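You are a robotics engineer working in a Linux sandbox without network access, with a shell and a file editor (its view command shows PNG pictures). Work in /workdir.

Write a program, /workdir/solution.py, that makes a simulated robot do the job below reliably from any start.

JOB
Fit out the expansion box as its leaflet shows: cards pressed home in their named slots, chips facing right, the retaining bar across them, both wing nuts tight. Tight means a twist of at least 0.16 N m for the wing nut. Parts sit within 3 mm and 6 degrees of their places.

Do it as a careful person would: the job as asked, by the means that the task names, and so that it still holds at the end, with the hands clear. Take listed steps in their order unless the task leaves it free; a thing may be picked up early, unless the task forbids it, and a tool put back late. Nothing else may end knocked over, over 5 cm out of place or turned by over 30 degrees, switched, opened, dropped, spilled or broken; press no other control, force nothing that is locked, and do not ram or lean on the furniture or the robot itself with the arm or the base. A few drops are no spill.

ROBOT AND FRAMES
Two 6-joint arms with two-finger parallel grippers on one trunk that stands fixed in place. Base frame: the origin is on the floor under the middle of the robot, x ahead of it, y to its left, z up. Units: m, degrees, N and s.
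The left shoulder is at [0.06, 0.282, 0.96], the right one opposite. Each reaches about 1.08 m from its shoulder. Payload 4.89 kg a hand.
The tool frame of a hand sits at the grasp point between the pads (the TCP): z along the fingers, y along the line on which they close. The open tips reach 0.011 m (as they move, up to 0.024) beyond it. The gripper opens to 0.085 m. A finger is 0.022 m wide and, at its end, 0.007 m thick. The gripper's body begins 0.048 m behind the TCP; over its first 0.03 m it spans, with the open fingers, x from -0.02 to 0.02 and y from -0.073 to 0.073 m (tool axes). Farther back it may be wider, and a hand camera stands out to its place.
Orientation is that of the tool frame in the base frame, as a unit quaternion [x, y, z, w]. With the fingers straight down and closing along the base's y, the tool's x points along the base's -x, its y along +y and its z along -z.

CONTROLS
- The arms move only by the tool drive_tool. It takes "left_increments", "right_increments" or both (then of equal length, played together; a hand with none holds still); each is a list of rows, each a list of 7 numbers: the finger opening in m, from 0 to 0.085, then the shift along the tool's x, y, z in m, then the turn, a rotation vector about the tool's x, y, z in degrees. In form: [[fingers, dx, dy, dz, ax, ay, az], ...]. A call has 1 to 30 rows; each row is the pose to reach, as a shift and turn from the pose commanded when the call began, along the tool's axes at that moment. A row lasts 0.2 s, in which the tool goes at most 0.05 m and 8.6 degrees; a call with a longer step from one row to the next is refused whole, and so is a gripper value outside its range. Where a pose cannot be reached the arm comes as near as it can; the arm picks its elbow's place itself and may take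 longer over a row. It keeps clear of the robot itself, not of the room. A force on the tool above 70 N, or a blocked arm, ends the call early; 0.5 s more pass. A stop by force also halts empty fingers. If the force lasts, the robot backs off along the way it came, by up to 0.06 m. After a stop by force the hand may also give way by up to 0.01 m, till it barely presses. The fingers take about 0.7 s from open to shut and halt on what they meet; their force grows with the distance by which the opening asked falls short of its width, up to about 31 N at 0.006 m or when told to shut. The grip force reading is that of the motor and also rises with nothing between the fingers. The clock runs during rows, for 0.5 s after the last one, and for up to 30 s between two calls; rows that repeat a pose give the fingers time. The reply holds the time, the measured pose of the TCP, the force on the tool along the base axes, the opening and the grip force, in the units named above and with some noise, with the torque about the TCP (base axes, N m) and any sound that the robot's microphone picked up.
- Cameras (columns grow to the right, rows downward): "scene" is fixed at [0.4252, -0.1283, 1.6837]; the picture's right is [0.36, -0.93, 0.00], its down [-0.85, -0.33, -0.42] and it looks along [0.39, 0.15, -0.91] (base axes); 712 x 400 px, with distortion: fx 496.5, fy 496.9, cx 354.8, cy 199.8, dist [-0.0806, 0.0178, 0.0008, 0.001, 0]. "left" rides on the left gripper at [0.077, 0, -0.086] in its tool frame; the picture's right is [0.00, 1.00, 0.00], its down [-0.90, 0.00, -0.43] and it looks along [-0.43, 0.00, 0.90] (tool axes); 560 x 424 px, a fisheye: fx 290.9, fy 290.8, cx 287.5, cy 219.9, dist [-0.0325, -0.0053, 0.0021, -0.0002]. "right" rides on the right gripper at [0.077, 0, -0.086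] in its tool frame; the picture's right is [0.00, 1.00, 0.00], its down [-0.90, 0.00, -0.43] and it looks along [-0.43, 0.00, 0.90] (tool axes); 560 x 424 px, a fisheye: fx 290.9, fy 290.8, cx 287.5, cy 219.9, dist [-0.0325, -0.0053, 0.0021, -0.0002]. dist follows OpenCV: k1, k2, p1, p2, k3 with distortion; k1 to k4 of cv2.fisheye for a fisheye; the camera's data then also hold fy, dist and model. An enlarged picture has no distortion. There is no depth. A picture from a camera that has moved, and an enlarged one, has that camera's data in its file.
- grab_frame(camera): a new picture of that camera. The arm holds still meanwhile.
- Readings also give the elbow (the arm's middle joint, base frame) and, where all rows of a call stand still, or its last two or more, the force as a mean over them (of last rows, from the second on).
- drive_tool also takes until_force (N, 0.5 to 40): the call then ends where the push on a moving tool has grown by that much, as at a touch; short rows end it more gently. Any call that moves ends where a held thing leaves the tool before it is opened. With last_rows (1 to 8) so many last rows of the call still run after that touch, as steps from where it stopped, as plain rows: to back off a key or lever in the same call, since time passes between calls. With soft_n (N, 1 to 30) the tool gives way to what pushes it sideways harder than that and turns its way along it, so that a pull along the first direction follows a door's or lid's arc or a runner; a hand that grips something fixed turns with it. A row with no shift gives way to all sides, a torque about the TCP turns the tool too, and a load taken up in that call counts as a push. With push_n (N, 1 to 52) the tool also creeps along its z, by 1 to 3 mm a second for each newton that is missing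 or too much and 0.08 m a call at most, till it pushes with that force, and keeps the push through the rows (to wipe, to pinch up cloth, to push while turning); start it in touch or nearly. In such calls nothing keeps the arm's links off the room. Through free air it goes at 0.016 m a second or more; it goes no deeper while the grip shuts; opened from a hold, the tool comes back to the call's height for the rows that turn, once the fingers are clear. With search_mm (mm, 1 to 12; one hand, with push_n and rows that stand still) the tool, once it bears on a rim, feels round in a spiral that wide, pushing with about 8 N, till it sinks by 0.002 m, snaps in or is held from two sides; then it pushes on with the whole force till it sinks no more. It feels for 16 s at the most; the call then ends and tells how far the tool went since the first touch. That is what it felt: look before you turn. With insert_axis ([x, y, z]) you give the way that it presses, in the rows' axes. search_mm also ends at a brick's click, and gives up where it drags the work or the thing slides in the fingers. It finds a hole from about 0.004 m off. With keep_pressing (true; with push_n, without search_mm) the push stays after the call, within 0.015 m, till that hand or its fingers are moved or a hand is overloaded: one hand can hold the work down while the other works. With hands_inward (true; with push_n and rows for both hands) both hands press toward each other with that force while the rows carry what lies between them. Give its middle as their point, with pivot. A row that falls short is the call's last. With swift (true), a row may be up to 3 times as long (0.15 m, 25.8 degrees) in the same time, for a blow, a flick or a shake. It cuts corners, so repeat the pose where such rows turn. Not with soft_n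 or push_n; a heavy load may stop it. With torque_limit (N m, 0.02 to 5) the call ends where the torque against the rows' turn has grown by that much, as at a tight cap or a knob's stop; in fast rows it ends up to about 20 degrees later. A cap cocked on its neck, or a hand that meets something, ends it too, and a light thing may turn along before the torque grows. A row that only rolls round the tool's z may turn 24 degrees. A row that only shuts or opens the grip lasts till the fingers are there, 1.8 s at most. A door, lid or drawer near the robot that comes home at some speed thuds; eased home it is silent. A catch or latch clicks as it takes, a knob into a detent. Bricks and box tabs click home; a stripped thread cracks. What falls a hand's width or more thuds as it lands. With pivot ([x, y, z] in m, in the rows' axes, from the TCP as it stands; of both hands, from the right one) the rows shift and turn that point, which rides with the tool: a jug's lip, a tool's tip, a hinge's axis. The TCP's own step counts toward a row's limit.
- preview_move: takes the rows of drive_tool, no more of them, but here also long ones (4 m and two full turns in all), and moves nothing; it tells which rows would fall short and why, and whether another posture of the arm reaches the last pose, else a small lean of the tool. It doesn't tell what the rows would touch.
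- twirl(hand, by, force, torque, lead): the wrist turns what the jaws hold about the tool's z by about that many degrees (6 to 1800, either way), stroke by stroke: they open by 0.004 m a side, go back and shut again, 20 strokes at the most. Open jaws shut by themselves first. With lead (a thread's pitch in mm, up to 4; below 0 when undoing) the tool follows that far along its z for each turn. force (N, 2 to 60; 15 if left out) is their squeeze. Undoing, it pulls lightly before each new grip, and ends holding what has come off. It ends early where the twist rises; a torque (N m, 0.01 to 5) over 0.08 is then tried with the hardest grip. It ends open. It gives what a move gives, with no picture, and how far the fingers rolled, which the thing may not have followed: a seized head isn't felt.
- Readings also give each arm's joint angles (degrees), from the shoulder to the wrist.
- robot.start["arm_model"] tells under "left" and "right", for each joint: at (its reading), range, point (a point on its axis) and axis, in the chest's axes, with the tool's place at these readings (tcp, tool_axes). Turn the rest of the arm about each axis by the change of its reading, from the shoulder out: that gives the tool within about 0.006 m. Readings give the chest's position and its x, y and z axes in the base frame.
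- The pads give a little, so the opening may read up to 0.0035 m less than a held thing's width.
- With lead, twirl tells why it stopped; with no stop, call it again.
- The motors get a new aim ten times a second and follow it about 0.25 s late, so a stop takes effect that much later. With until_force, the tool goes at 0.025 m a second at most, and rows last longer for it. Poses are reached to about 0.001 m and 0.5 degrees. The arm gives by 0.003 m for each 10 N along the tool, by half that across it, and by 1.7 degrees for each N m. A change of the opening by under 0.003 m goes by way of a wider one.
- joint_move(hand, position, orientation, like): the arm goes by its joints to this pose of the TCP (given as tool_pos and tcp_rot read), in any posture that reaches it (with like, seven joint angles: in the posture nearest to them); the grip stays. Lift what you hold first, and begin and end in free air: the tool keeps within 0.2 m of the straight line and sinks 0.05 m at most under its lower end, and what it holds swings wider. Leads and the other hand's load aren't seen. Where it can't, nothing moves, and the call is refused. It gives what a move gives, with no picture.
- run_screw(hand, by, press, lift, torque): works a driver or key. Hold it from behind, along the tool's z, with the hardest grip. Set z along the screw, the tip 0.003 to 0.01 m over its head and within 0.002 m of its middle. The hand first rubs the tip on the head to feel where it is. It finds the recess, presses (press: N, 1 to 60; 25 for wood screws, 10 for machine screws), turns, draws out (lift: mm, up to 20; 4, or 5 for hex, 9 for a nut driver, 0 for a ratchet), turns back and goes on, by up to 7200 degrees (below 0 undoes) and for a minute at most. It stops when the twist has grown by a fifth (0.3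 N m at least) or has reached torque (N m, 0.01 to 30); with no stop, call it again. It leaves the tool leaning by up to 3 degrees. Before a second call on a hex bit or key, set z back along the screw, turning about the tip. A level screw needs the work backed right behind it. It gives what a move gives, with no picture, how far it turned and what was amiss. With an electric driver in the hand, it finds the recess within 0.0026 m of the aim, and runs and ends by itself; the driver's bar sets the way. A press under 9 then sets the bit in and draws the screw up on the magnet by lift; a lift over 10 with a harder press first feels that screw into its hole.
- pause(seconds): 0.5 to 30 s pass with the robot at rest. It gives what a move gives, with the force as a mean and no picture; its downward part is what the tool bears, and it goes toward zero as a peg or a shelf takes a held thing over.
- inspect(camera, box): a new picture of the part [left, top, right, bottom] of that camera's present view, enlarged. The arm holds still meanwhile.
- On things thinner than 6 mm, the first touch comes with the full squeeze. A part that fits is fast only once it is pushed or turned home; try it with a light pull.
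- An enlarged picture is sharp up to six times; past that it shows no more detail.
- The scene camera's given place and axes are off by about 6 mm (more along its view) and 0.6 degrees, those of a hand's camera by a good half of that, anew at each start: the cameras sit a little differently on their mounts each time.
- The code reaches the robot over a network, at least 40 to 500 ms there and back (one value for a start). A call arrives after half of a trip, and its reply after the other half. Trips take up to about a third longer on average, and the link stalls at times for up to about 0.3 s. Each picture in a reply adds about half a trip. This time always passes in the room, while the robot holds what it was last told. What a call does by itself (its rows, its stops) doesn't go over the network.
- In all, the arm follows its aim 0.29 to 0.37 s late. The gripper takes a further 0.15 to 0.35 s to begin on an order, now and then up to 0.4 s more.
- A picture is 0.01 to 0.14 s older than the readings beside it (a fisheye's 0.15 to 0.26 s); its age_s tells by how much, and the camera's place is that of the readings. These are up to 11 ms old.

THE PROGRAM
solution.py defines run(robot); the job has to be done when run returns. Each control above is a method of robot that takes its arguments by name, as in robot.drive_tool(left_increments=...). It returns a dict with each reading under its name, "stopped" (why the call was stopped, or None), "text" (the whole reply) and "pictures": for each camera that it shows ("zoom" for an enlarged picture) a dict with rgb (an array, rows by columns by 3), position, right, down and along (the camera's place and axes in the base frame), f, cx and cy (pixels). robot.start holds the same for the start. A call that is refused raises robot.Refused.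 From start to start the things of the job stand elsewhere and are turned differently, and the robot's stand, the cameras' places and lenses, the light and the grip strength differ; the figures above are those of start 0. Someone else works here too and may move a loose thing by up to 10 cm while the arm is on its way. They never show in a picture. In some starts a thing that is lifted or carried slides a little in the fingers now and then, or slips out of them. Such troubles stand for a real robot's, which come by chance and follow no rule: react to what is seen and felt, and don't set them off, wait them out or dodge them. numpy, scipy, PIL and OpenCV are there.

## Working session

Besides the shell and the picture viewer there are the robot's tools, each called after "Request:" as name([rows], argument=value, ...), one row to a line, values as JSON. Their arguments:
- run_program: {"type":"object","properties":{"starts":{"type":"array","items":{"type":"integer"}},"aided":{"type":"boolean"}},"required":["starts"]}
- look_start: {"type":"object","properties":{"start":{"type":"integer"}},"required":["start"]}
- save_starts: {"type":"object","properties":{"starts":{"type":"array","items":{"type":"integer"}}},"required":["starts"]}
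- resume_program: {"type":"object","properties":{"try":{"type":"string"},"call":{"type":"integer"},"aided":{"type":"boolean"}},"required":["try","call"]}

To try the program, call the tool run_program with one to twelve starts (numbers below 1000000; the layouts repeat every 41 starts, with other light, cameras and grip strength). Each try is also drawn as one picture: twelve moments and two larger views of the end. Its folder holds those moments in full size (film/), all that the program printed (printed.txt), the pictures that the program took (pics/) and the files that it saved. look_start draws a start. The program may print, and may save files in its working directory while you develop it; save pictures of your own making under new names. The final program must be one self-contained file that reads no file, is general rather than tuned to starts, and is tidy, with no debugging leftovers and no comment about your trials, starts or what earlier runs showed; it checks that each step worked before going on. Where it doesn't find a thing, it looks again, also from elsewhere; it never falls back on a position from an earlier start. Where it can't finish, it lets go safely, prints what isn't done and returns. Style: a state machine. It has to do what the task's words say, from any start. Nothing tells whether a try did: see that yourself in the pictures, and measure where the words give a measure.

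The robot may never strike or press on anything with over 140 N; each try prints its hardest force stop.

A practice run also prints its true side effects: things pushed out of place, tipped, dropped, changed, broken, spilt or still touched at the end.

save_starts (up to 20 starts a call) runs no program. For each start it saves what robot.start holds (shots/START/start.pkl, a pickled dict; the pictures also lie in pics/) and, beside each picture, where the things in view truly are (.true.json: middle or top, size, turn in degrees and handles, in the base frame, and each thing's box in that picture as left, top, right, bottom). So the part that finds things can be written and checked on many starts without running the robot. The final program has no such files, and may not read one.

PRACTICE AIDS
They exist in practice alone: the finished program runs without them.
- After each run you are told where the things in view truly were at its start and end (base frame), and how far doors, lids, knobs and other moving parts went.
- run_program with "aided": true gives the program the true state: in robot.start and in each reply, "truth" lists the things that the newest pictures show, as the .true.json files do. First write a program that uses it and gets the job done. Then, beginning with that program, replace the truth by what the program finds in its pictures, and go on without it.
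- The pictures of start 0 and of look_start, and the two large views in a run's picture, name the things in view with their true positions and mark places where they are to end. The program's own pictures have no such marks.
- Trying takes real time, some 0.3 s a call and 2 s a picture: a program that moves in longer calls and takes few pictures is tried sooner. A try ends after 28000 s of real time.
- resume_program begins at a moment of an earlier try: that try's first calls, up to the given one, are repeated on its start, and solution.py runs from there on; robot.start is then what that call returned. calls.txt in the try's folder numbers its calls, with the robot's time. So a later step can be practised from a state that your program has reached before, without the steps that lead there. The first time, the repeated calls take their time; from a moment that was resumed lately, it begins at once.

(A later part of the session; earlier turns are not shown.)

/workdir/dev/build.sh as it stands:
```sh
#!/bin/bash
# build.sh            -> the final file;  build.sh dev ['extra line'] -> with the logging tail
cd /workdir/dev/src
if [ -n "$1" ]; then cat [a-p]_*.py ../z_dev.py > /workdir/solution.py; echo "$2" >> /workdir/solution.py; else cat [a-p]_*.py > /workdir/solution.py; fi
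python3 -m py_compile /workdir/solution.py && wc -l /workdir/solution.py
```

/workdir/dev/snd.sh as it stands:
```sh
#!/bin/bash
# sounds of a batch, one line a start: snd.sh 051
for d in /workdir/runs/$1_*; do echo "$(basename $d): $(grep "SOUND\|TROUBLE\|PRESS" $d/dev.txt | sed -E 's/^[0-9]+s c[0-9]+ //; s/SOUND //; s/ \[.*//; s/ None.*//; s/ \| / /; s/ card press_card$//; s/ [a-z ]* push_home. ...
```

Request:
run_program(starts=[228,229,230,231,232,233,234,235,236,237,238,239], aided=true)

```text
start 228: the program ran to its end; ended at 1241 s after 694 calls; force stops 0; side effects: none; picture: runs/055_start228/film.png
truly, at the start (base frame, m): expansion box middle [0.756, 0.028, 0.8], turned -109.0 degrees; retaining bar middle [0.718, 0.246, 0.759], turned -21.0 degrees; memory card middle [0.768, -0.275, 0.788], turned -86.0 degrees; video card middle [0.761, -0.165, 0.788], turned 94.0 degrees; sound card middle [0.771, -0.311, 0.788], turned -86.0 degrees; disk card middle [0.764, -0.203, 0.788], turned -86.0 degrees; printer card middle [0.766, -0.237, 0.788], turned 94.0 degrees; wing nut middle [0.749, 0.345, 0.748], turned -48.0 degrees; wing nut middle [0.87, 0.276, 0.748], turned 113.0 degrees; card holder middle [0.766, -0.238, 0.752], turned -86.0 degrees; bar rest middle [0.718, 0.246, 0.747], turned -111.0 degrees; microswitch middle [0.533, -0.639, 0.745], turned 70.0 degrees
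truly, at the end (base frame, m): expansion box middle [0.755, 0.028, 0.8], turned -108.0 degrees; retaining bar middle [0.764, 0.026, 0.849], turned 71.0 degrees; memory card middle [0.786, 0.094, 0.801], turned -108.0 degrees; video card middle [0.775, 0.06, 0.801], turned -108.0 degrees; sound card middle [0.763, 0.026, 0.801], turned -108.0 degrees; disk card middle [0.752, -0.008, 0.801], turned -108.0 degrees; printer card middle [0.741, -0.043, 0.801], turned -109.0 degrees; wing nut middle [0.731, -0.073, 0.861], turned -165.0 degrees; wing nut middle [0.796, 0.125, 0.861], turned 138.0 degrees; folded club t-shirt middle [0.482, 0.638, 0.771], turned -89.0 degrees; folded club t-shirt middle [0.485, 0.642, 0.75], turned -91.0 degrees; microswitch middle [0.533, -0.639, 0.745], turned 70.0 degrees
1 troubles; left: [] fast 5 [1240.4, 694] 116 views 963s real

start 229: the program ran to its end; ended at 1027 s after 666 calls; force stops 0; side effects: none; picture: runs/055_start229/film.png
truly, at the start (base frame, m): expansion box middle [0.856, 0.043, 0.8], turned -102.0 degrees; retaining bar middle [0.858, 0.311, 0.759], turned 6.0 degrees; memory card middle [0.802, -0.25, 0.788], turned -97.0 degrees; video card middle [0.815, -0.141, 0.788], turned 83.0 degrees; sound card middle [0.798, -0.286, 0.788], turned -97.0 degrees; disk card middle [0.811, -0.179, 0.788], turned -97.0 degrees; printer card middle [0.807, -0.212, 0.788], turned 83.0 degrees; wing nut middle [0.776, 0.441, 0.748], turned 21.0 degrees; wing nut middle [0.936, 0.431, 0.748], turned -36.0 degrees; card holder middle [0.806, -0.214, 0.752], turned -97.0 degrees; microswitch middle [0.633, -0.589, 0.745], turned 70.0 degrees; microswitch middle [0.624, -0.658, 0.745],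 turned -165.0 degrees; microswitch middle [0.685, -0.651, 0.745], turned 10.0 degrees
truly, at the end (base frame, m): expansion box middle [0.855, 0.043, 0.8], turned -102.0 degrees; retaining bar middle [0.863, 0.04, 0.849], turned -102.0 degrees; memory card middle [0.878, 0.111, 0.801], turned -102.0 degrees; video card middle [0.871, 0.076, 0.801], turned -102.0 degrees; sound card middle [0.864, 0.041, 0.801], turned -102.0 degrees; disk card middle [0.856, 0.006, 0.801], turned -102.0 degrees; printer card middle [0.849, -0.029, 0.801], turned -102.0 degrees; wing nut middle [0.885, 0.143, 0.861], turned -117.0 degrees; wing nut middle [0.842, -0.061, 0.861], turned -128.0 degrees; microswitch middle [0.633, -0.589, 0.745], turned 70.0 degrees; folded club t-shirt middle [0.582, 0.688, 0.771], turned -89.0 degrees
0 troubles; left: [] fast 5 [1026.5, 666] 110 views 886s real

start 230: the program ran to its end; ended at 1846 s after 798 calls; force stops 0; side effects: none; picture: runs/055_start230/film.png
truly, at the start (base frame, m): expansion box middle [0.819, -0.011, 0.8], turned -75.0 degrees; retaining bar middle [0.807, 0.187, 0.759], turned 9.0 degrees; memory card middle [0.879, -0.303, 0.788], turned -88.0 degrees; video card middle [0.875, -0.193, 0.788], turned 92.0 degrees; sound card middle [0.88, -0.339, 0.788], turned -88.0 degrees; disk card middle [0.877, -0.231, 0.788], turned -88.0 degrees; printer card middle [0.878, -0.265, 0.788], turned 92.0 degrees; wing nut middle [0.742, 0.304, 0.748], turned 116.0 degrees; wing nut middle [0.838, 0.266, 0.748], turned 131.0 degrees; bar rest middle [0.807, 0.187, 0.747], turned -81.0 degrees
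truly, at the end (base frame, m): expansion box middle [0.819, -0.011, 0.8], turned -75.0 degrees; retaining bar middle [0.807, 0.187, 0.759], turned 9.0 degrees; memory card middle [0.814, 0.062, 0.815], turned -76.0 degrees; video card middle [0.875, -0.193, 0.788], turned 92.0 degrees; sound card middle [0.88, -0.339, 0.788], turned -88.0 degrees; disk card middle [0.877, -0.231, 0.788], turned -88.0 degrees; printer card middle [0.878, -0.265, 0.788], turned 92.0 degrees; wing nut middle [0.742, 0.304, 0.748], turned 116.0 degrees; wing nut middle [0.838, 0.266, 0.748], turned 131.0 degrees; folded club t-shirt middle [0.582, 0.588, 0.771], turned -89.0 degrees; folded club t-shirt middle [0.585, 0.592, 0.75], turned -91.0 degrees
5 troubles; left: ['memory card', 'video card', 'sound card', 'disk card', 'printer card', 'retaining bar', 'left wing nut', 'right wing nut'] fast 0 [1845.7, 798] 248 views 1659s real

start 231: the program ran to its end; ended at 1139 s after 723 calls; force stops 0; side effects: none; picture: runs/055_start231/film.png
truly, at the start (base frame, m): expansion box middle [0.726, -0.015, 0.8], turned -91.0 degrees; retaining bar middle [0.864, 0.22, 0.759], turned 1.0 degrees; memory card middle [0.738, -0.306, 0.788], turned -94.0 degrees; video card middle [0.746, -0.196, 0.788], turned 86.0 degrees; sound card middle [0.735, -0.342, 0.788], turned -94.0 degrees; disk card middle [0.743, -0.234, 0.788], turned -94.0 degrees; printer card middle [0.741, -0.268, 0.788], turned 86.0 degrees; wing nut middle [0.664, 0.296, 0.748], turned -3.0 degrees; wing nut middle [0.75, 0.378, 0.748], turned 24.0 degrees; card holder middle [0.741, -0.269, 0.752], turned -94.0 degrees; expansion box leaflet middle [0.892, -0.049, 0.889], turned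 -93.0 degrees; microswitch middle [0.533, -0.639, 0.745], turned 70.0 degrees; bar rest middle [0.864, 0.22, 0.747], turned -89.0 degrees
truly, at the end (base frame, m): expansion box middle [0.727, -0.014, 0.8], turned -91.0 degrees; retaining bar middle [0.735, -0.015, 0.849], turned -92.0 degrees; memory card middle [0.737, 0.058, 0.801], turned -91.0 degrees; video card middle [0.736, 0.022, 0.801], turned -91.0 degrees; sound card middle [0.735, -0.014, 0.801], turned -91.0 degrees; disk card middle [0.735, -0.05, 0.801], turned -91.0 degrees; printer card middle [0.734, -0.086, 0.801], turned -91.0 degrees; wing nut middle [0.733, -0.118, 0.861], turned -154.0 degrees; wing nut middle [0.738, 0.09, 0.861], turned 141.0 degrees; folded club t-shirt middle [0.482, 0.638, 0.771], turned -89.0 degrees; folded club t-shirt middle [0.485, 0.642, 0.75], turned -91.0 degrees; microswitch middle [0.533, -0.639, 0.745], turned 70.0 degrees
2 troubles; left: [] fast 5 [1139.2, 723] 115 views 945s real

start 232: the program ran to its end; ended at 1503 s after 883 calls; force stops 0; side effects: none; picture: runs/055_start232/film.png
truly, at the start (base frame, m): expansion box middle [0.878, -0.003, 0.8], turned -93.0 degrees; retaining bar middle [0.893, 0.25, 0.759], turned -12.0 degrees; memory card middle [0.785, -0.312, 0.788], turned -106.0 degrees; video card middle [0.816, -0.206, 0.788], turned 74.0 degrees; sound card middle [0.775, -0.347, 0.788], turned -106.0 degrees; disk card middle [0.805, -0.243, 0.788], turned -106.0 degrees; printer card middle [0.796, -0.275, 0.788], turned 74.0 degrees; wing nut middle [0.947, 0.406, 0.748], turned -21.0 degrees; wing nut middle [0.769, 0.349, 0.748], turned -85.0 degrees; card holder middle [0.795, -0.276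, 0.752], turned -106.0 degrees; bar rest middle [0.893, 0.25, 0.747], turned -102.0 degrees; microswitch middle [0.633, -0.639, 0.745], turned 70.0 degrees; stick shaft middle [0.799, -0.705, 0.788], turned -90.0 degrees; gate plate middle [0.759, -0.705, 0.761], turned -90.0 degrees; microswitch middle [0.685, -0.701, 0.745], turned 10.0 degrees; parts rest middle [0.777, -0.705, 0.749], turned -90.0 degrees
truly, at the end (base frame, m): expansion box middle [0.877, -0.003, 0.8], turned -93.0 degrees; retaining bar middle [0.886, -0.003, 0.849], turned -93.0 degrees; memory card middle [0.889, 0.069, 0.801], turned -93.0 degrees; video card middle [0.888, 0.033, 0.801], turned -93.0 degrees; sound card middle [0.886, -0.003, 0.801], turned -93.0 degrees; disk card middle [0.884, -0.039, 0.801], turned -93.0 degrees; printer card middle [0.882, -0.075, 0.801], turned -93.0 degrees; wing nut middle [0.891, 0.101, 0.861], turned -118.0 degrees; wing nut middle [0.881, -0.107, 0.861], turned -121.0 degrees; folded club t-shirt middle [0.582, 0.638, 0.771], turned -89.0 degrees; folded club t-shirt middle [0.585, 0.642, 0.75], turned -91.0 degrees
1 troubles; left: [] fast 5 [1503.3, 883] 117 views 1136s real

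start 233: the program ran to its end; ended at 1121 s after 715 calls; force stops 0; side effects: none; picture: runs/055_start233/film.png
truly, at the start (base frame, m): expansion box middle [0.46, -0.527, 0.8], turned -123.0 degrees; retaining bar middle [0.588, -0.374, 0.759], turned -67.0 degrees; memory card middle [0.187, -0.723, 0.788], turned -153.0 degrees; video card middle [0.285, -0.673, 0.788], turned 27.0 degrees; sound card middle [0.155, -0.74, 0.788], turned -153.0 degrees; disk card middle [0.251, -0.691, 0.788], turned -153.0 degrees; printer card middle [0.221, -0.706, 0.788], turned 27.0 degrees; wing nut middle [0.599, -0.255, 0.748], turned -85.0 degrees; wing nut middle [0.729, -0.358, 0.748], turned -90.0 degrees; card holder middle [0.22, -0.706, 0.752], turned -153.0 degrees; expansion box leaflet middle [0.546, -0.709, 0.889], turned -134.0 degrees; folded club t-shirt middle [0.721, 0.11, 0.771], turned -134.0 degrees
truly, at the end (base frame, m): expansion box middle [0.46, -0.527, 0.8], turned -123.0 degrees; retaining bar middle [0.468, -0.532, 0.849], turned 57.0 degrees; memory card middle [0.506, -0.471, 0.801], turned -123.0 degrees; video card middle [0.487, -0.501, 0.801], turned -123.0 degrees; sound card middle [0.467, -0.532, 0.801], turned -122.0 degrees; disk card middle [0.448, -0.562, 0.801], turned -123.0 degrees; printer card middle [0.429, -0.592, 0.801], turned -122.0 degrees; wing nut middle [0.411, -0.619, 0.861], turned -177.0 degrees; wing nut middle [0.523, -0.444, 0.861], turned -150.0 degrees; card holder middle [0.22, -0.706, 0.752], turned -153.0 degrees; stick shaft middle [-0.075, -0.993, 0.788], turned -135.0 degrees
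0 troubles; left: [] fast 5 [1121.4, 715] 117 views 1019s real

start 234: the program ran to its end; ended at 1378 s after 816 calls; force stops 0; side effects: none; picture: runs/055_start234/film.png
truly, at the start (base frame, m): expansion box middle [0.743, 0.076, 0.8], turned -81.0 degrees; retaining bar middle [0.765, 0.265, 0.759], turned 0.0 degrees; memory card middle [0.767, -0.205, 0.788], turned -97.0 degrees; video card middle [0.781, -0.096, 0.788], turned 83.0 degrees; sound card middle [0.762, -0.241, 0.788], turned -97.0 degrees; disk card middle [0.776, -0.134, 0.788], turned -97.0 degrees; printer card middle [0.772, -0.167, 0.788], turned 83.0 degrees; wing nut middle [0.695, 0.377, 0.748], turned 122.0 degrees; wing nut middle [0.782, 0.372, 0.748], turned -62.0 degrees; card holder middle [0.771, -0.169, 0.752], turned -97.0 degrees; bar rest middle [0.765, 0.265, 0.747], turned -90.0 degrees; microswitch middle [0.533, -0.59, 0.745], turned 70.0 degrees
truly, at the end (base frame, m): expansion box middle [0.743, 0.076, 0.8], turned -81.0 degrees; retaining bar middle [0.751, 0.077, 0.849], turned -81.0 degrees; memory card middle [0.74, 0.149, 0.801], turned -81.0 degrees; video card middle [0.746, 0.113, 0.801], turned -81.0 degrees; sound card middle [0.751, 0.078, 0.801], turned -81.0 degrees; disk card middle [0.757, 0.042, 0.801], turned -81.0 degrees; printer card middle [0.762, 0.007, 0.801], turned -81.0 degrees; wing nut middle [0.767, -0.025, 0.861], turned 56.0 degrees; wing nut middle [0.735, 0.18, 0.861], turned -141.0 degrees; microswitch middle [0.533, -0.59, 0.745], turned 70.0 degrees; folded club t-shirt middle [0.482, 0.688, 0.771], turned -89.0 degrees
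2 troubles; left: [] fast 5 [1378.1, 816] 129 views 1106s real

start 235: the program ran to its end; ended at 1230 s after 644 calls; force stops 0; side effects: none; picture: runs/055_start235/film.png
truly, at the start (base frame, m): expansion box middle [0.744, 0.114, 0.8], turned -104.0 degrees; retaining bar middle [0.731, 0.346, 0.759], turned 7.0 degrees; memory card middle [0.685, -0.181, 0.788], turned -83.0 degrees; video card middle [0.673, -0.071, 0.788], turned 97.0 degrees; sound card middle [0.689, -0.217, 0.788], turned -83.0 degrees; disk card middle [0.677, -0.109, 0.788], turned -83.0 degrees; printer card middle [0.681, -0.143, 0.788], turned 97.0 degrees; wing nut middle [0.705, 0.461, 0.748], turned 119.0 degrees; wing nut middle [0.912, 0.393, 0.748], turned 33.0 degrees; bar rest middle [0.731, 0.346, 0.747], turned -83.0 degrees; card holder middle [0.681, -0.144, 0.752], turned -83.0 degrees
truly, at the end (base frame, m): expansion box middle [0.743, 0.114, 0.8], turned -104.0 degrees; retaining bar middle [0.752, 0.112, 0.849], turned 75.0 degrees; memory card middle [0.77, 0.182, 0.801], turned -104.0 degrees; video card middle [0.761, 0.147, 0.801], turned -104.0 degrees; sound card middle [0.752, 0.112, 0.801], turned -104.0 degrees; disk card middle [0.743, 0.077, 0.801], turned -104.0 degrees; printer card middle [0.734, 0.042, 0.801], turned -104.0 degrees; wing nut middle [0.778, 0.213, 0.861], turned 33.0 degrees; wing nut middle [0.726, 0.011, 0.861], turned 17.0 degrees; microswitch middle [0.533, -0.54, 0.745], turned 70.0 degrees; folded club t-shirt middle [0.482, 0.738, 0.771], turned -89.0 degrees; microswitch middle [0.524, -0.609, 0.745], turned -165.0 degrees; folded club t-shirt middle [0.485, 0.742, 0.75], turned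 -91.0 degrees; microswitch middle [0.585, -0.601, 0.745], turned 10.0 degrees; gate plate middle [0.659, -0.605, 0.761], turned -90.0 degrees; stick shaft middle [0.699, -0.605, 0.788], turned -90.0 degrees
0 troubles; left: [] fast 5 [1230.3, 644] 104 views 946s real

start 236: the program ran to its end; ended at 1604 s after 788 calls; force stops 0; side effects: none; picture: runs/055_start236/film.png
truly, at the start (base frame, m): expansion box middle [0.799, 0.144, 0.8], turned 88.0 degrees; retaining bar middle [0.863, 0.352, 0.759], turned -14.0 degrees; memory card middle [0.859, -0.23, 0.788], turned -69.0 degrees; video card middle [0.82, -0.127, 0.788], turned 111.0 degrees; sound card middle [0.872, -0.263, 0.788], turned -69.0 degrees; disk card middle [0.833, -0.163, 0.788], turned -69.0 degrees; printer card middle [0.845, -0.194, 0.788], turned 111.0 degrees; wing nut middle [0.824, 0.424, 0.748], turned 14.0 degrees; wing nut middle [0.864, 0.461, 0.748], turned 5.0 degrees; microswitch middle [0.633, -0.54, 0.745], turned 70.0 degrees
truly, at the end (base frame, m): expansion box middle [0.799, 0.145, 0.8], turned 87.0 degrees; retaining bar middle [0.791, 0.145, 0.849], turned -93.0 degrees; memory card middle [0.787, 0.073, 0.801], turned 87.0 degrees; video card middle [0.789, 0.109, 0.801], turned 87.0 degrees; sound card middle [0.791, 0.145, 0.801], turned 87.0 degrees; disk card middle [0.792, 0.181, 0.801], turned 87.0 degrees; printer card middle [0.794, 0.217, 0.801], turned 87.0 degrees; wing nut middle [0.786, 0.041, 0.861], turned 44.0 degrees; wing nut middle [0.796, 0.249, 0.861], turned -137.0 degrees; microswitch middle [0.633, -0.54, 0.745], turned 70.0 degrees; folded club t-shirt middle [0.582, 0.738, 0.771], turned -89.0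 degrees; microswitch middle [0.624, -0.609, 0.745], turned -165.0 degrees; folded club t-shirt middle [0.585, 0.742, 0.75], turned -91.0 degrees
0 troubles; left: [] fast 5 [1603.3, 788] 116 views 1188s real

start 237: the program ran to its end; ended at 1170 s after 645 calls; force stops 0; side effects: none; picture: runs/055_start237/film.png
truly, at the start (base frame, m): expansion box middle [0.742, 0.105, 0.8], turned -93.0 degrees; retaining bar middle [0.839, 0.297, 0.759], turned -5.0 degrees; memory card middle [0.798, -0.214, 0.788], turned -84.0 degrees; video card middle [0.785, -0.104, 0.788], turned 96.0 degrees; sound card middle [0.802, -0.25, 0.788], turned -84.0 degrees; disk card middle [0.789, -0.142, 0.788], turned -84.0 degrees; printer card middle [0.793, -0.176, 0.788], turned 96.0 degrees; wing nut middle [0.702, 0.376, 0.748], turned -35.0 degrees; wing nut middle [0.855, 0.377, 0.748], turned 171.0 degrees; bar rest middle [0.839, 0.297, 0.747], turned -95.0 degrees; card holder middle [0.793, -0.177, 0.752], turned -84.0 degrees
truly, at the end (base frame, m): expansion box middle [0.742, 0.106, 0.8], turned -93.0 degrees; retaining bar middle [0.75, 0.105, 0.849], turned -93.0 degrees; memory card middle [0.754, 0.177, 0.801], turned -93.0 degrees; video card middle [0.752, 0.141, 0.801], turned -93.0 degrees; sound card middle [0.75, 0.105, 0.801], turned -93.0 degrees; disk card middle [0.748, 0.069, 0.801], turned -93.0 degrees; printer card middle [0.746, 0.033, 0.801], turned -93.0 degrees; wing nut middle [0.756, 0.209, 0.861], turned -134.0 degrees; wing nut middle [0.745, 0.001, 0.861], turned 27.0 degrees; folded club t-shirt middle [0.482, 0.688, 0.771], turned -89.0 degrees; folded club t-shirt middle [0.485, 0.692,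 0.75], turned -91.0 degrees; microswitch middle [0.533, -0.59, 0.745], turned 70.0 degrees; microswitch middle [0.524, -0.659, 0.745], turned -165.0 degrees
0 troubles; left: [] fast 5 [1169.4, 645] 104 views 885s real

start 238: the program ran to its end; ended at 1098 s after 675 calls; force stops 0; side effects: none; picture: runs/055_start238/film.png
truly, at the start (base frame, m): expansion box middle [0.741, -0.042, 0.8], turned 117.0 degrees; retaining bar middle [0.749, 0.152, 0.759], turned -3.0 degrees; memory card middle [0.675, -0.337, 0.788], turned -89.0 degrees; video card middle [0.672, -0.227, 0.788], turned 91.0 degrees; sound card middle [0.675, -0.373, 0.788], turned -89.0 degrees; disk card middle [0.673, -0.265, 0.788], turned -89.0 degrees; printer card middle [0.674, -0.299, 0.788], turned 91.0 degrees; wing nut middle [0.681, 0.317, 0.748], turned -173.0 degrees; wing nut middle [0.886, 0.255, 0.748], turned -40.0 degrees; card holder middle [0.674, -0.3, 0.752], turned -89.0 degrees; bar rest middle [0.749, 0.152, 0.747], turned -93.0 degrees; microswitch middle [0.533, -0.69, 0.745], turned 70.0 degrees; stick shaft middle [0.699, -0.755, 0.788], turned -90.0 degrees; gate plate middle [0.659, -0.755, 0.761], turned -90.0 degrees; parts rest middle [0.677, -0.755, 0.749], turned -90.0 degrees; microswitch middle [0.585, -0.751, 0.745], turned 10.0 degrees
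truly, at the end (base frame, m): expansion box middle [0.741, -0.042, 0.8], turned 117.0 degrees; retaining bar middle [0.733, -0.046, 0.849], turned -63.0 degrees; memory card middle [0.766, -0.11, 0.801], turned 117.0 degrees; video card middle [0.75, -0.078, 0.801], turned 117.0 degrees; sound card middle [0.733, -0.046, 0.801], turned 117.0 degrees; disk card middle [0.717, -0.014, 0.801], turned 117.0 degrees; printer card middle [0.7, 0.018, 0.801], turned 117.0 degrees; wing nut middle [0.781, -0.138, 0.861], turned -116.0 degrees; wing nut middle [0.686, 0.047, 0.861], turned -103.0 degrees; folded club t-shirt middle [0.482, 0.588, 0.771], turned -89.0 degrees; folded club t-shirt middle [0.485, 0.592, 0.75], turned -91.0 degrees; card holder middle [0.674, -0.3, 0.752], turned -89.0 degrees
0 troubles; left: [] fast 5 [1097.6, 675] 107 views 907s real

start 239: the program ran to its end; ended at 1150 s after 629 calls; force stops 0; side effects: none; picture: runs/055_start239/film.png
truly, at the start (base frame, m): expansion box middle [0.67, -0.079, 0.8], turned -89.0 degrees; retaining bar middle [0.714, 0.129, 0.759], turned 18.0 degrees; memory card middle [0.722, -0.376, 0.788], turned -75.0 degrees; video card middle [0.694, -0.27, 0.788], turned 105.0 degrees; sound card middle [0.731, -0.411, 0.788], turned -75.0 degrees; disk card middle [0.704, -0.307, 0.788], turned -75.0 degrees; printer card middle [0.712, -0.339, 0.788], turned 105.0 degrees; wing nut middle [0.609, 0.301, 0.748], turned 35.0 degrees; wing nut middle [0.695, 0.288, 0.748], turned -173.0 degrees; card holder middle [0.713, -0.341, 0.752], turned -75.0 degrees; bar rest middle [0.714, 0.129, 0.747], turned -72.0 degrees; expansion box leaflet middle [0.888, -0.087, 0.889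], turned -89.0 degrees
truly, at the end (base frame, m): expansion box middle [0.67, -0.079, 0.8], turned -90.0 degrees; retaining bar middle [0.679, -0.078, 0.849], turned 90.0 degrees; memory card middle [0.678, -0.007, 0.801], turned -89.0 degrees; video card middle [0.678, -0.043, 0.801], turned -90.0 degrees; sound card middle [0.678, -0.079, 0.801], turned -90.0 degrees; disk card middle [0.678, -0.115, 0.801], turned -90.0 degrees; printer card middle [0.679, -0.151, 0.801], turned -89.0 degrees; wing nut middle [0.677, 0.025, 0.861], turned 21.0 degrees; wing nut middle [0.679, -0.183, 0.861], turned -163.0 degrees; folded club t-shirt middle [0.432, 0.538, 0.771], turned -89.0 degrees; folded club t-shirt middle [0.435, 0.542, 0.75], turned -91.0 degrees; microswitch middle [0.483, -0.739, 0.745], turned 70.0 degrees
0 troubles; left: [] fast 5 [1149.5, 629] 106 views 893s real
```

```bash
cd /workdir/dev; ./build.sh; ./snd.sh 055 | sed -E 's/snap (memory|video|sound|disk|printer);/s /g; s/ card press_card//g'; grep -h "stopped\|Trace\|Error" /workdir/runs/055_*/dev.txt | cut -c1-160 | head
```

```text
2412 /workdir/solution.py
055_start228: snap memory/let_go;s s s s TROUBLE pick the left nut was not gripped;
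055_start229: s s s s s 
055_start230: TROUBLE carry the memory card slipped out of the right hand;TROUBLE find_part the memory card is not to be found;TROUBLE find_part the memory card is not to be found;TROUBLE find_part the memory card is not to be found;TROUBLE find_part the memory card is not to be found;
055_start231: s s s s s TROUBLE pick the left nut is not where it was;thud left nut carry/carry/follow_bar/follow_bar/travel;TROUBLE carry the left nut slipped out of the left hand;
055_start232: TROUBLE carry the right arm: a move fell short;s pop memory/let_go;PRESS memory 12/11;PRESS memory 12/11;PRESS memory 12/11;PRESS memory 12/11;s PRESS video 18/10;pop!;PRESS video 18/10;snap!;PRESS video 18/10;pop!;PRESS memory 12/11;PRESS video 12/11;snap!;PRESS memory 12/11;s PRESS sound 18/10;PRESS sound 18/10;PRESS sound 18/10;PRESS video 18/10;PRESS memory 12/11;snap!;s s 
055_start233: s s s s s 
055_start234: PRESS memory 6/11;snap!;s s s s pop printer/let_go;PRESS printer 0/0;snap!;TROUBLE pick the bar slipped out of the left hand;thud right nut carry/carry/follow_bar/follow_bar/travel;TROUBLE carry the right nut slipped out of the left hand;
055_start235: s s s s s 
055_start236: s pop memory/let_go;PRESS memory 0/-0;PRESS memory 0/-0;PRESS memory 0/-0;PRESS memory 0/-0;snap!;pop video card pick/travel;s PRESS video 0/-0;PRESS video 0/-0;PRESS video 0/-0;PRESS memory 0/-0;snap!;s s s 
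055_start237: s s s s s 
055_start238: s s s s s 
055_start239: s s s s s 
220s c126 stopped: stopped in row 8 (right hand): the held thing left the tool; the commanded pose is now the measured one
867s c565 stopped: stopped in row 17 (left hand): the held thing left the tool; the commanded pose is now the measured one
711s c452 stopped: stopped in row 13 (left hand): the held thing left the tool; the commanded pose is now the measured one
```

```bash
cd /workdir/dev; ls; wc -l src/*.py; ls ../runs | tail -15
```

```text
build.sh
cal.pkl
cal0.pkl
cal1.pkl
chips.pkl
e1.py
e10.py
e11.py
e12.py
e13.py
e14.py
e15.py
e16.py
e2.py
e3.py
e4.py
e5.py
e6.py
e7.py
e8.py
e9.py
ed.py
g1.py
g2.py
g3.py
g4.py
g5.py
g6.py
g7.py
g8.py
gal.py
geo.py
lay.py
lg.sh
mv.py
o1.txt
o2.txt
off.py
old
r1.py
real.py
show.py
show2.py
shp.py
snd.sh
src
sv.py
t1.py
t10.py
t11.py
t12.py
t13.py
t14.py
t15.py
t16.py
t17.py
t18.py
t19.py
t2.py
t20.py
t21.py
t22.py
t23.py
t24.py
t25.py
t26.py
t27.py
t28.py
t29.py
t29a.py
t3.py
t30.py
t31.py
t32.py
t33.py
t34.py
t35.py
t36.py
t37.py
t38.py
t39.py
t4.py
t40.py
t41.py
t42.py
t43.py
t44.py
t45.py
t46.py
t5.py
t6.py
t7.py
t8.py
t9.py
t_ik.py
t_plan.py
t_plan2.py
v1.py
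v10.py
v11.py
v12.py
v13.py
v14.py
v15.py
v2.py
v3.py
v4.py
v5.py
v6.py
v7.py
v8.py
v9.py
x_drag.py
x_lib.py
x_pop.py
x_push.py
x_slot.py
x_step.py
x_ways.py
z_dev.py
   183 src/a_head.py
    75 src/b_robot.py
   294 src/c_parts.py
   157 src/d_arm.py
   275 src/e_vision.py
   154 src/f_find.py
   125 src/f_loose.py
   119 src/g_moves.py
   284 src/h_looks.py
   278 src/i_plans.py
   468 src/j_job.py
  2412 total
053_start227
054_start222
054_start227
055_start228
055_start229
055_start230
055_start231
055_start232
055_start233
055_start234
055_start235
055_start236
055_start237
055_start238
055_start239
```

```bash
cd /workdir; cat runs/055_start230/dev.txt | cut -c1-220 | head -150
```

```text
0s c0 find_box memory card left
9s c5 survey memory card left
220s c126 stopped: stopped in row 8 (right hand): the held thing left the tool; the commanded pose is now the measured one
220s c126 TROUBLE carry the memory card slipped out of the right hand
234s c137 fit27 v42 search/seen_in_box/read_card right memory card share 0.50 moved [ -1.7  -5.6 -25.2] [11.8  1.0  1.5] err [ -3.5   2.1 -17.3] yaw 2.2 tilt 11.9/29
250s c149 LOOSE fit35 v44-46 memory card share 0.37 at [808.4  60.4 772.1] err [-19.0 -29.2 -33.1] yaw 13.5 tilt 87.8/29 12s
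269s c155 LOOSE fit43 v44-48 memory card share 0.49 at [797.1  30.3 780.6] err [-14.5  -7.2  -7.8] yaw 1.5 tilt 53.1/29 15s
299s c164 fit44 v51 search/examine_card/read_card right memory card share 0.66 moved [-0.4  0.0  0.7] [-0.2  2.1 -0.3] err [ 169.5 -219.0  -25.7] yaw 76.5 tilt 2.1/29
322s c177 LOOSE fit52 v53-55 memory card share 0.41 at [814.4  19.1 771.9] err [ -8.7 -57.3 -43.9] yaw -86.8 tilt 84.5/29 17s
340s c183 LOOSE fit60 v53-57 memory card share 0.42 at [807.0   1.7 771.0] err [ -8.4 -54.3 -49.6] yaw 54.1 tilt 89.1/29 20s
375s c191 NOT FOUND memory card [{'name': 'memory card', 'centre': [0.814, 0.062, 0.815], 'size': [0.012, 0.11, 0.086], 'yaw': -76.0, 'tilt': 29, 'foot_top_z': [0.75, 0.879]}]
385s c198 fit62 v62 search/seen_in_box/read_card left memory card share 0.39 moved [  1.4  -7.6 -24.3] [-2.8  2.2 -0.2] err [-15.0  -3.4 -17.3] yaw 0.4 tilt 3.5/29
402s c210 LOOSE fit70 v64-66 memory card share 0.41 at [808.4  60.4 772.0] err [ -9.0 -56.1 -45.4] yaw -63.1 tilt 85.9/29 15s
419s c216 LOOSE fit78 v64-68 memory card share 0.39 at [806.7   2.8 769.7] err [-24.1 -39.4 -47.0] yaw -10.3 tilt 86.3/29 20s
455s c227 fit79 v71 search/examine_card/read_card right memory card share 0.74 moved [ 1.1  0.2 -0.6] [-1.2  1.1 -0.2] err [ 173.5 -219.9  -28.8] yaw 75.1 tilt 1.6/29
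459s c230 fit80 v72 search/examine_card/read_card right memory card share 0.49 moved [ 1.8  0.2 -1.1] [-1.5 -0.4  0.2] err [ 175.3 -220.2  -29.3] yaw 75.5 tilt 1.5/29
484s c244 LOOSE fit88 v74-76 memory card share 0.39 at [814.8  18.0 772.6] err [ -9.9 -54.4 -46.6] yaw 27.9 tilt 88.3/29 9s
502s c250 LOOSE fit96 v74-78 memory card share 0.45 at [805.8   4.7 768.2] err [ -9.8 -54.3 -45.9] yaw 46.0 tilt 86.3/29 19s
532s c257 fit97 v80 search/examine_card/read_card right memory card share 0.49 moved [-1.2 -0.2  0.1] [ 0.0 -0.1 -1.1] err [ 162.7 -221.2  -26.5] yaw 75.3 tilt 0.1/29
542s c261 NOT FOUND memory card [{'name': 'memory card', 'centre': [0.814, 0.062, 0.815], 'size': [0.012, 0.11, 0.086], 'yaw': -76.0, 'tilt': 29, 'foot_top_z': [0.75, 0.879]}]
542s c261 TROUBLE find_part the memory card is not to be found
557s c271 fit99 v84 search/seen_in_box/read_card left memory card share 0.34 moved [  0.2  -6.4 -20.3] [-4.7  1.8 -0.7] err [-15.4  -2.4 -13.2] yaw -0.2 tilt 5.0/29
574s c283 LOOSE fit107 v86-88 memory card share 0.34 at [808.4  60.4 772.0] err [ -8.5 -40.3 -39.2] yaw -56.8 tilt 65.5/29 8s
604s c293 fit108 v91 search/examine_card/read_card right memory card share 0.72 moved [ 1.3  0.1 -1.2] [-1.3  1.8 -0.9] err [ 173.5 -220.1  -29.5] yaw 75.3 tilt 2.3/29
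608s c296 fit109 v92 search/examine_card/read_card right memory card share 0.54 moved [1.2 0.2 0.4] [-1.3  0.4 -0.8] err [ 174.5 -220.0  -27.8] yaw 75.4 tilt 1.4/29
632s c309 LOOSE fit117 v94-96 memory card share 0.38 at [816.2  18.6 772.4] err [ -8.7 -56.4 -41.9] yaw 83.8 tilt 81.6/29 8s
650s c315 LOOSE fit125 v94-98 memory card share 0.45 at [807.0   2.6 772.9] err [ -9.9 -54.3 -45.6] yaw 29.6 tilt 87.7/29 16s
684s c323 NOT FOUND memory card [{'name': 'memory card', 'centre': [0.814, 0.062, 0.815], 'size': [0.012, 0.11, 0.086], 'yaw': -76.0, 'tilt': 29, 'foot_top_z': [0.75, 0.879]}]
695s c330 fit127 v103 search/seen_in_box/read_card left memory card share 0.35 moved [  1.6  -6.1 -24.8] [-5.4  3.7 -0.8] err [-15.5  -2.8 -17.7] yaw -0.4 tilt 6.6/29
711s c342 LOOSE fit135 v105-107 memory card share 0.32 at [808.4  60.4 771.9] err [-11.6 -37.0 -36.7] yaw 84.8 tilt 87.5/29 8s
741s c352 fit136 v110 search/examine_card/read_card right memory card share 0.72 moved [ 2.2 -0.2 -2.0] [-1.3  1.8 -1.3] err [ 173.1 -220.1  -29.2] yaw 75.4 tilt 2.2/29
745s c355 fit137 v111 search/examine_card/read_card right memory card share 0.47 moved [ 0.7 -0.2 -0.3] [-0.5  1.2 -0.5] err [ 172.1 -219.5  -27.6] yaw 76.2 tilt 1.3/29
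751s c358 fit138 v112 search/examine_card/read_card right memory card share 0.53 moved [-0.4  0.2  0.6] [-0.9 -1.2 -1.7] err [-63.5 -22.2 -28.0] yaw 1.6 tilt 1.5/29
775s c371 LOOSE fit146 v114-116 memory card share 0.37 at [813.9  17.6 772.2] err [-12.0 -40.9 -47.2] yaw 76.1 tilt 84.1/29 10s
793s c377 LOOSE fit154 v114-118 memory card share 0.52 at [799.3  19.1 768.7] err [-15.3 -55.9 -46.5] yaw -13.8 tilt 90.9/29 14s
821s c384 fit155 v120 search/examine_card/read_card right memory card share 0.69 moved [ 1.9 -0.1 -1.5] [-0.0  2.2 -0.1] err [ 174.6 -221.0  -29.7] yaw 76.8 tilt 2.2/29
826s c387 fit156 v121 search/examine_card/read_card right memory card share 0.64 moved [5.3 0.2 1.4] [-0.2 -1.0  0.1] err [ 180.4 -220.8  -26.8] yaw 77.1 tilt 1.0/29
835s c391 NOT FOUND memory card [{'name': 'memory card', 'centre': [0.814, 0.062, 0.815], 'size': [0.012, 0.11, 0.086], 'yaw': -76.0, 'tilt': 29, 'foot_top_z': [0.75, 0.879]}]
835s c391 TROUBLE find_part the memory card is not to be found
848s c400 fit158 v125 search/seen_in_box/read_card left memory card share 0.39 moved [ -2.3  -6.1 -19.6] [-4.9  2.0 -0.5] err [-16.0  -0.1 -12.5] yaw -0.0 tilt 5.3/29
865s c412 LOOSE fit166 v127-129 memory card share 0.43 at [808.4  60.4 772.0] err [-11.6 -42.5 -37.6] yaw 10.0 tilt 79.4/29 7s
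882s c418 LOOSE fit174 v127-131 memory card share 0.42 at [805.3  21.3 777.3] err [-20.3 -46.0 -42.0] yaw -56.8 tilt 80.9/29 12s
924s c434 LOOSE fit182 v134-136 memory card share 0.53 at [790.3  66.7 764.2] err [-16.7  -2.3  -9.5] yaw 10.3 tilt 31.4/29 9s
943s c440 LOOSE fit190 v134-138 memory card share 0.28 at [800.5  61.0 806.1] err [-18.9 -24.8 -31.9] yaw 5.9 tilt 42.0/29 12s
961s c443 fit191 v139 search/examine_card/read_card right memory card share 0.69 moved [ 0.9  0.3 -0.8] [-1.3  1.5 -1.5] err [ 173.3 -220.1  -29.0] yaw 75.3 tilt 2.0/29
966s c446 fit192 v140 search/examine_card/read_card right memory card share 0.49 moved [ 2.9  0.1 -2.7] [-2.2 -0.4 -2.1] err [ 176.7 -220.9  -30.9] yaw 74.8 tilt 2.2/29
971s c449 fit193 v141 search/examine_card/read_card right memory card share 0.51 moved [ 0.2 -0.6 -1.3] [-0.3 -0.2 -0.3] err [-62.9 -22.7 -29.7] yaw 1.3 tilt 0.4/29
995s c462 LOOSE fit201 v143-145 memory card share 0.38 at [814.7  18.5 772.2] err [ -5.4 -55.1 -52.7] yaw 49.0 tilt 87.7/29 7s
1012s c468 LOOSE fit209 v143-147 memory card share 0.35 at [810.4   4.0 762.1] err [-22.8 -39.5 -39.3] yaw -89.8 tilt 91.4/29 14s
1047s c476 NOT FOUND memory card [{'name': 'memory card', 'centre': [0.814, 0.062, 0.815], 'size': [0.012, 0.11, 0.086], 'yaw': -76.0, 'tilt': 29, 'foot_top_z': [0.75, 0.879]}]
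1057s c483 fit211 v152 search/seen_in_box/read_card left memory card share 0.40 moved [ -0.9  -6.5 -21.0] [-4.3  2.9 -0.1] err [-15.7  -0.7 -14.0] yaw 0.4 tilt 5.1/29
1074s c495 LOOSE fit219 v154-156 memory card share 0.50 at [808.4  60.4 771.9] err [-11.5 -43.4 -39.8] yaw 5.8 tilt 78.1/29 7s
1090s c501 LOOSE fit227 v154-158 memory card share 0.36 at [805.5  20.5 775.1] err [-14.9 -42.7 -50.8] yaw 77.6 tilt 86.7/29 10s
1122s c511 fit228 v161 search/examine_card/read_card right memory card share 0.69 moved [ 1.1  0.4 -0.9] [-1.3  1.9 -1.1] err [ 172.8 -219.8  -29.3] yaw 75.5 tilt 2.3/29
1126s c514 fit229 v162 search/examine_card/read_card right memory card share 0.50 moved [ 0.9  0.3 -0.6] [-0.9  1.8 -1.0] err [ 172.6 -219.6  -29.1] yaw 75.6 tilt 2.0/29
1132s c517 fit230 v163 search/examine_card/read_card right memory card share 0.53 moved [ 0.2 -0.4 -0.7] [-1.3 -2.4 -2.7] err [-63.1 -20.8 -28.3] yaw 1.2 tilt 2.7/29
1156s c530 LOOSE fit238 v165-167 memory card share 0.38 at [818.5  18.8 773.1] err [-14.3 -44.3 -53.3] yaw 85.0 tilt 90.7/29 8s
1174s c536 LOOSE fit246 v165-169 memory card share 0.39 at [802.7  19.4 761.2] err [-18.4 -40.4 -47.7] yaw 53.3 tilt 84.7/29 12s
1207s c544 NOT FOUND memory card [{'name': 'memory card', 'centre': [0.814, 0.062, 0.815], 'size': [0.012, 0.11, 0.086], 'yaw': -76.0, 'tilt': 29, 'foot_top_z': [0.75, 0.879]}]
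1207s c544 TROUBLE find_part the memory card is not to be found
1220s c553 fit248 v174 search/seen_in_box/read_card left memory card share 0.35 moved [  0.7  -6.2 -20.3] [-4.7  2.2 -0.5] err [-15.3  -2.8 -13.4] yaw 0.0 tilt 5.2/29
1238s c566 LOOSE fit256 v176-178 memory card share 0.46 at [808.4  60.4 771.9] err [-11.6 -40.4 -34.3] yaw -2.5 tilt 79.0/29 8s
1257s c572 LOOSE fit264 v176-180 memory card share 0.34 at [805.4  23.4 780.5] err [-20.0 -40.6 -38.9] yaw -88.7 tilt 90.6/29 12s
1291s c582 fit265 v183 search/examine_card/read_card right memory card share 0.73 moved [ 0.6  0.4 -0.3] [-1.1  1.8 -1.3] err [ 173.6 -220.1  -29.6] yaw 75.4 tilt 2.2/29
1296s c585 fit266 v184 search/examine_card/read_card right memory card share 0.51 moved [0.3 0.4 0.9] [-0.7  0.2 -2.4] err [ 174.4 -219.7  -28.5] yaw 74.3 tilt 0.8/29
1302s c588 fit267 v185 search/examine_card/read_card right memory card share 0.51 moved [-0.3 -0.3 -0.3] [-1.2 -2.4 -2.3] err [-62.9 -21.1 -28.9] yaw 1.1 tilt 2.7/29
1326s c601 LOOSE fit275 v187-189 memory card share 0.38 at [813.6  18.4 771.8] err [ -4.6 -54.6 -51.2] yaw -13.3 tilt 91.1/29 8s
1344s c607 LOOSE fit283 v187-191 memory card share 0.41 at [811.2   4.4 763.6] err [-11.7 -42.2 -48.5] yaw -85.9 tilt 91.4/29 12s
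1378s c615 NOT FOUND memory card [{'name': 'memory card', 'centre': [0.814, 0.062, 0.815], 'size': [0.012, 0.11, 0.086], 'yaw': -76.0, 'tilt': 29, 'foot_top_z': [0.75, 0.879]}]
1388s c622 fit285 v196 search/seen_in_box/read_card left memory card share 0.42 moved [ -1.2  -6.7 -20.8] [-3.9  2.6 -0.2] err [-15.4  -0.6 -13.9] yaw 0.3 tilt 4.6/29
1404s c634 LOOSE fit293 v198-200 memory card share 0.49 at [808.4  60.4 771.9] err [-11.0 -43.0 -39.1] yaw 5.7 tilt 77.7/29 7s
1422s c640 LOOSE fit301 v198-202 memory card share 0.45 at [805.9  20.8 775.7] err [ -9.1 -57.0 -48.8] yaw -70.5 tilt 85.7/29 13s
1465s c656 LOOSE fit309 v205-207 memory card share 0.45 at [789.0  64.3 765.5] err [-12.0 -33.4 -29.5] yaw 85.5 tilt 86.5/29 8s
1482s c662 LOOSE fit317 v205-209 memory card share 0.43 at [799.5  26.8 787.2] err [-24.4 -39.6  -4.9] yaw -84.8 tilt 81.1/29 12s
1500s c665 fit318 v210 search/examine_card/read_card right memory card share 0.73 moved [ 1.0  0.1 -0.7] [-1.3  1.3 -0.9] err [ 173.7 -219.9  -29.3] yaw 75.2 tilt 1.8/29
1505s c668 fit319 v211 search/examine_card/read_card right memory card share 0.51 moved [ 1.9  0.0 -0.9] [-1.2 -0.1 -1.8] err [ 175.6 -219.9  -29.5] yaw 74.3 tilt 1.2/29
1510s c671 fit320 v212 search/examine_card/read_card right memory card share 0.46 moved [ 0.1 -1.1 -0.6] [-4.9  0.3 -2.5] err [-59.4 -21.8 -28.5] yaw 1.6 tilt 4.9/29
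1534s c684 LOOSE fit328 v214-216 memory card share 0.38 at [815.7  18.3 772.3] err [-23.4 -30.7 -34.6] yaw -61.8 tilt 97.7/29 7s
1552s c690 LOOSE fit336 v214-218 memory card share 0.40 at [787.6  29.7 781.3] err [-20.6 -38.7 -43.5] yaw 39.7 tilt 79.8/29 13s
1586s c698 NOT FOUND memory card [{'name': 'memory card', 'centre': [0.814, 0.062, 0.815], 'size': [0.012, 0.11, 0.086], 'yaw': -76.0, 'tilt': 29, 'foot_top_z': [0.75, 0.879]}]
1586s c698 TROUBLE find_part the memory card is not to be found
1598s c707 fit338 v223 search/seen_in_box/read_card left memory card share 0.41 moved [ -1.1  -6.5 -20.8] [-3.7  2.6 -0.1] err [-15.5  -0.7 -14.0] yaw 0.4 tilt 4.6/29
1615s c719 LOOSE fit346 v225-227 memory card share 0.45 at [808.4  60.4 771.8] err [-12.6 -42.0 -36.9] yaw 22.3 tilt 79.9/29 8s
1634s c725 LOOSE fit354 v225-229 memory card share 0.38 at [804.3  22.0 778.1] err [-10.9 -36.4 -54.9] yaw -76.3 tilt 85.2/29 12s
1671s c738 LOOSE fit362 v231-233 memory card share 0.61 at [815.7  -3.3 763.6] err [-29.5  -7.1  44.9] yaw -2.7 tilt 142.1/29 9s
1671s c738 grasp memory card right makeshift w4 at [  0.0  20.0 -54.1] lean 150 cost 0.21 world lean 9 16s
1703s c742 fit363 v234 _run_code/pick/measure right memory card share 0.72 moved [ 0.6 -0.6 -0.6] [-0.0  0.4 -0.7] err [-29.3  -7.3  45.7] yaw -2.5 tilt 142.1/29
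1717s c751 take True width 0.0/4.5 [-0.0 -0.1  0.1]
1720s c753 hand_over memory card right
1720s c753 meeting [826.9  34.0 955.2] tilt 90 firm w12 at [  0.0  10.0 -25.3] lean 30 cost 0.10 gap 18 1s
1740s c762 fit377 v238 measure_offered/measure_held/measure left memory card share 0.42 moved [ 1.2 -2.9  1.4] [ 2.1  1.2 -1.8] err [ 12.8 -69.2 141.8] yaw 74.0 tilt 87.6/29
1740s c762 fit378 v238 measure_offered/measure_held/measure right memory card share 0.55 moved [-2.5 -0.7  1.0] [-0.9 -1.4 -2.2] err [ 11.0 -69.6 141.9] yaw 76.7 tilt 90.7/29
1740s c763 fit379 v239 measure_offered/measure_held/measure left memory card share 0.52 moved [ 7.9 -6.3 -9.1] [-10.6   6.0  -3.1] err [ 15.6 -78.8 154.5] yaw 69.6 tilt 100.2/29
1740s c763 hand_over memory card right
1740s c763 meeting [834.8  25.2 961.9] tilt 100 makeshift w4 at [ -0.0 -26.4 -53.4] lean 75 cost 0.27 gap 18 3s
1772s c773 fit393 v243 measure_offered/measure_held/measure left memory card share 0.50 moved [3.8 2.6 0.4] [-0.9 -3.0  0.3] err [ 21.5 -79.5 152.9] yaw 72.4 tilt 101.2/29
1772s c773 fit394 v243 measure_offered/measure_held/measure right memory card share 0.80 moved [ 6.2  3.2 -0.9] [ 3.8 -4.2  2.6] err [ 24.8 -81.7 149.3] yaw 73.3 tilt 96.6/29
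1772s c773 hand_over memory card right
1772s c773 meeting [840.8  23.0 959.4] tilt 97 makeshift w4 at [ -0.0 -31.8 -48.0] lean 60 cost 0.28 gap 18 3s
1798s c782 fit408 v247 measure_offered/measure_held/measure left memory card share 0.51 moved [-4.7 -2.1  2.6] [-8.4  4.5  0.3] err [ 16.9 -77.0 157.4] yaw 68.8 tilt 105.0/29
1798s c782 fit409 v247 measure_offered/measure_held/measure right memory card share 0.68 moved [ 0.7 -1.0 -1.7] [-0.9  0.7 -0.3] err [ 24.8 -83.0 151.3] yaw 72.6 tilt 97.5/29
1816s c788 take True width 0.2/4.5 [ 0.1  0.1 -0.0]
1824s c791 hand_over memory card left
1824s c791 give_up memory card left
1839s c796 finish memory card left
```

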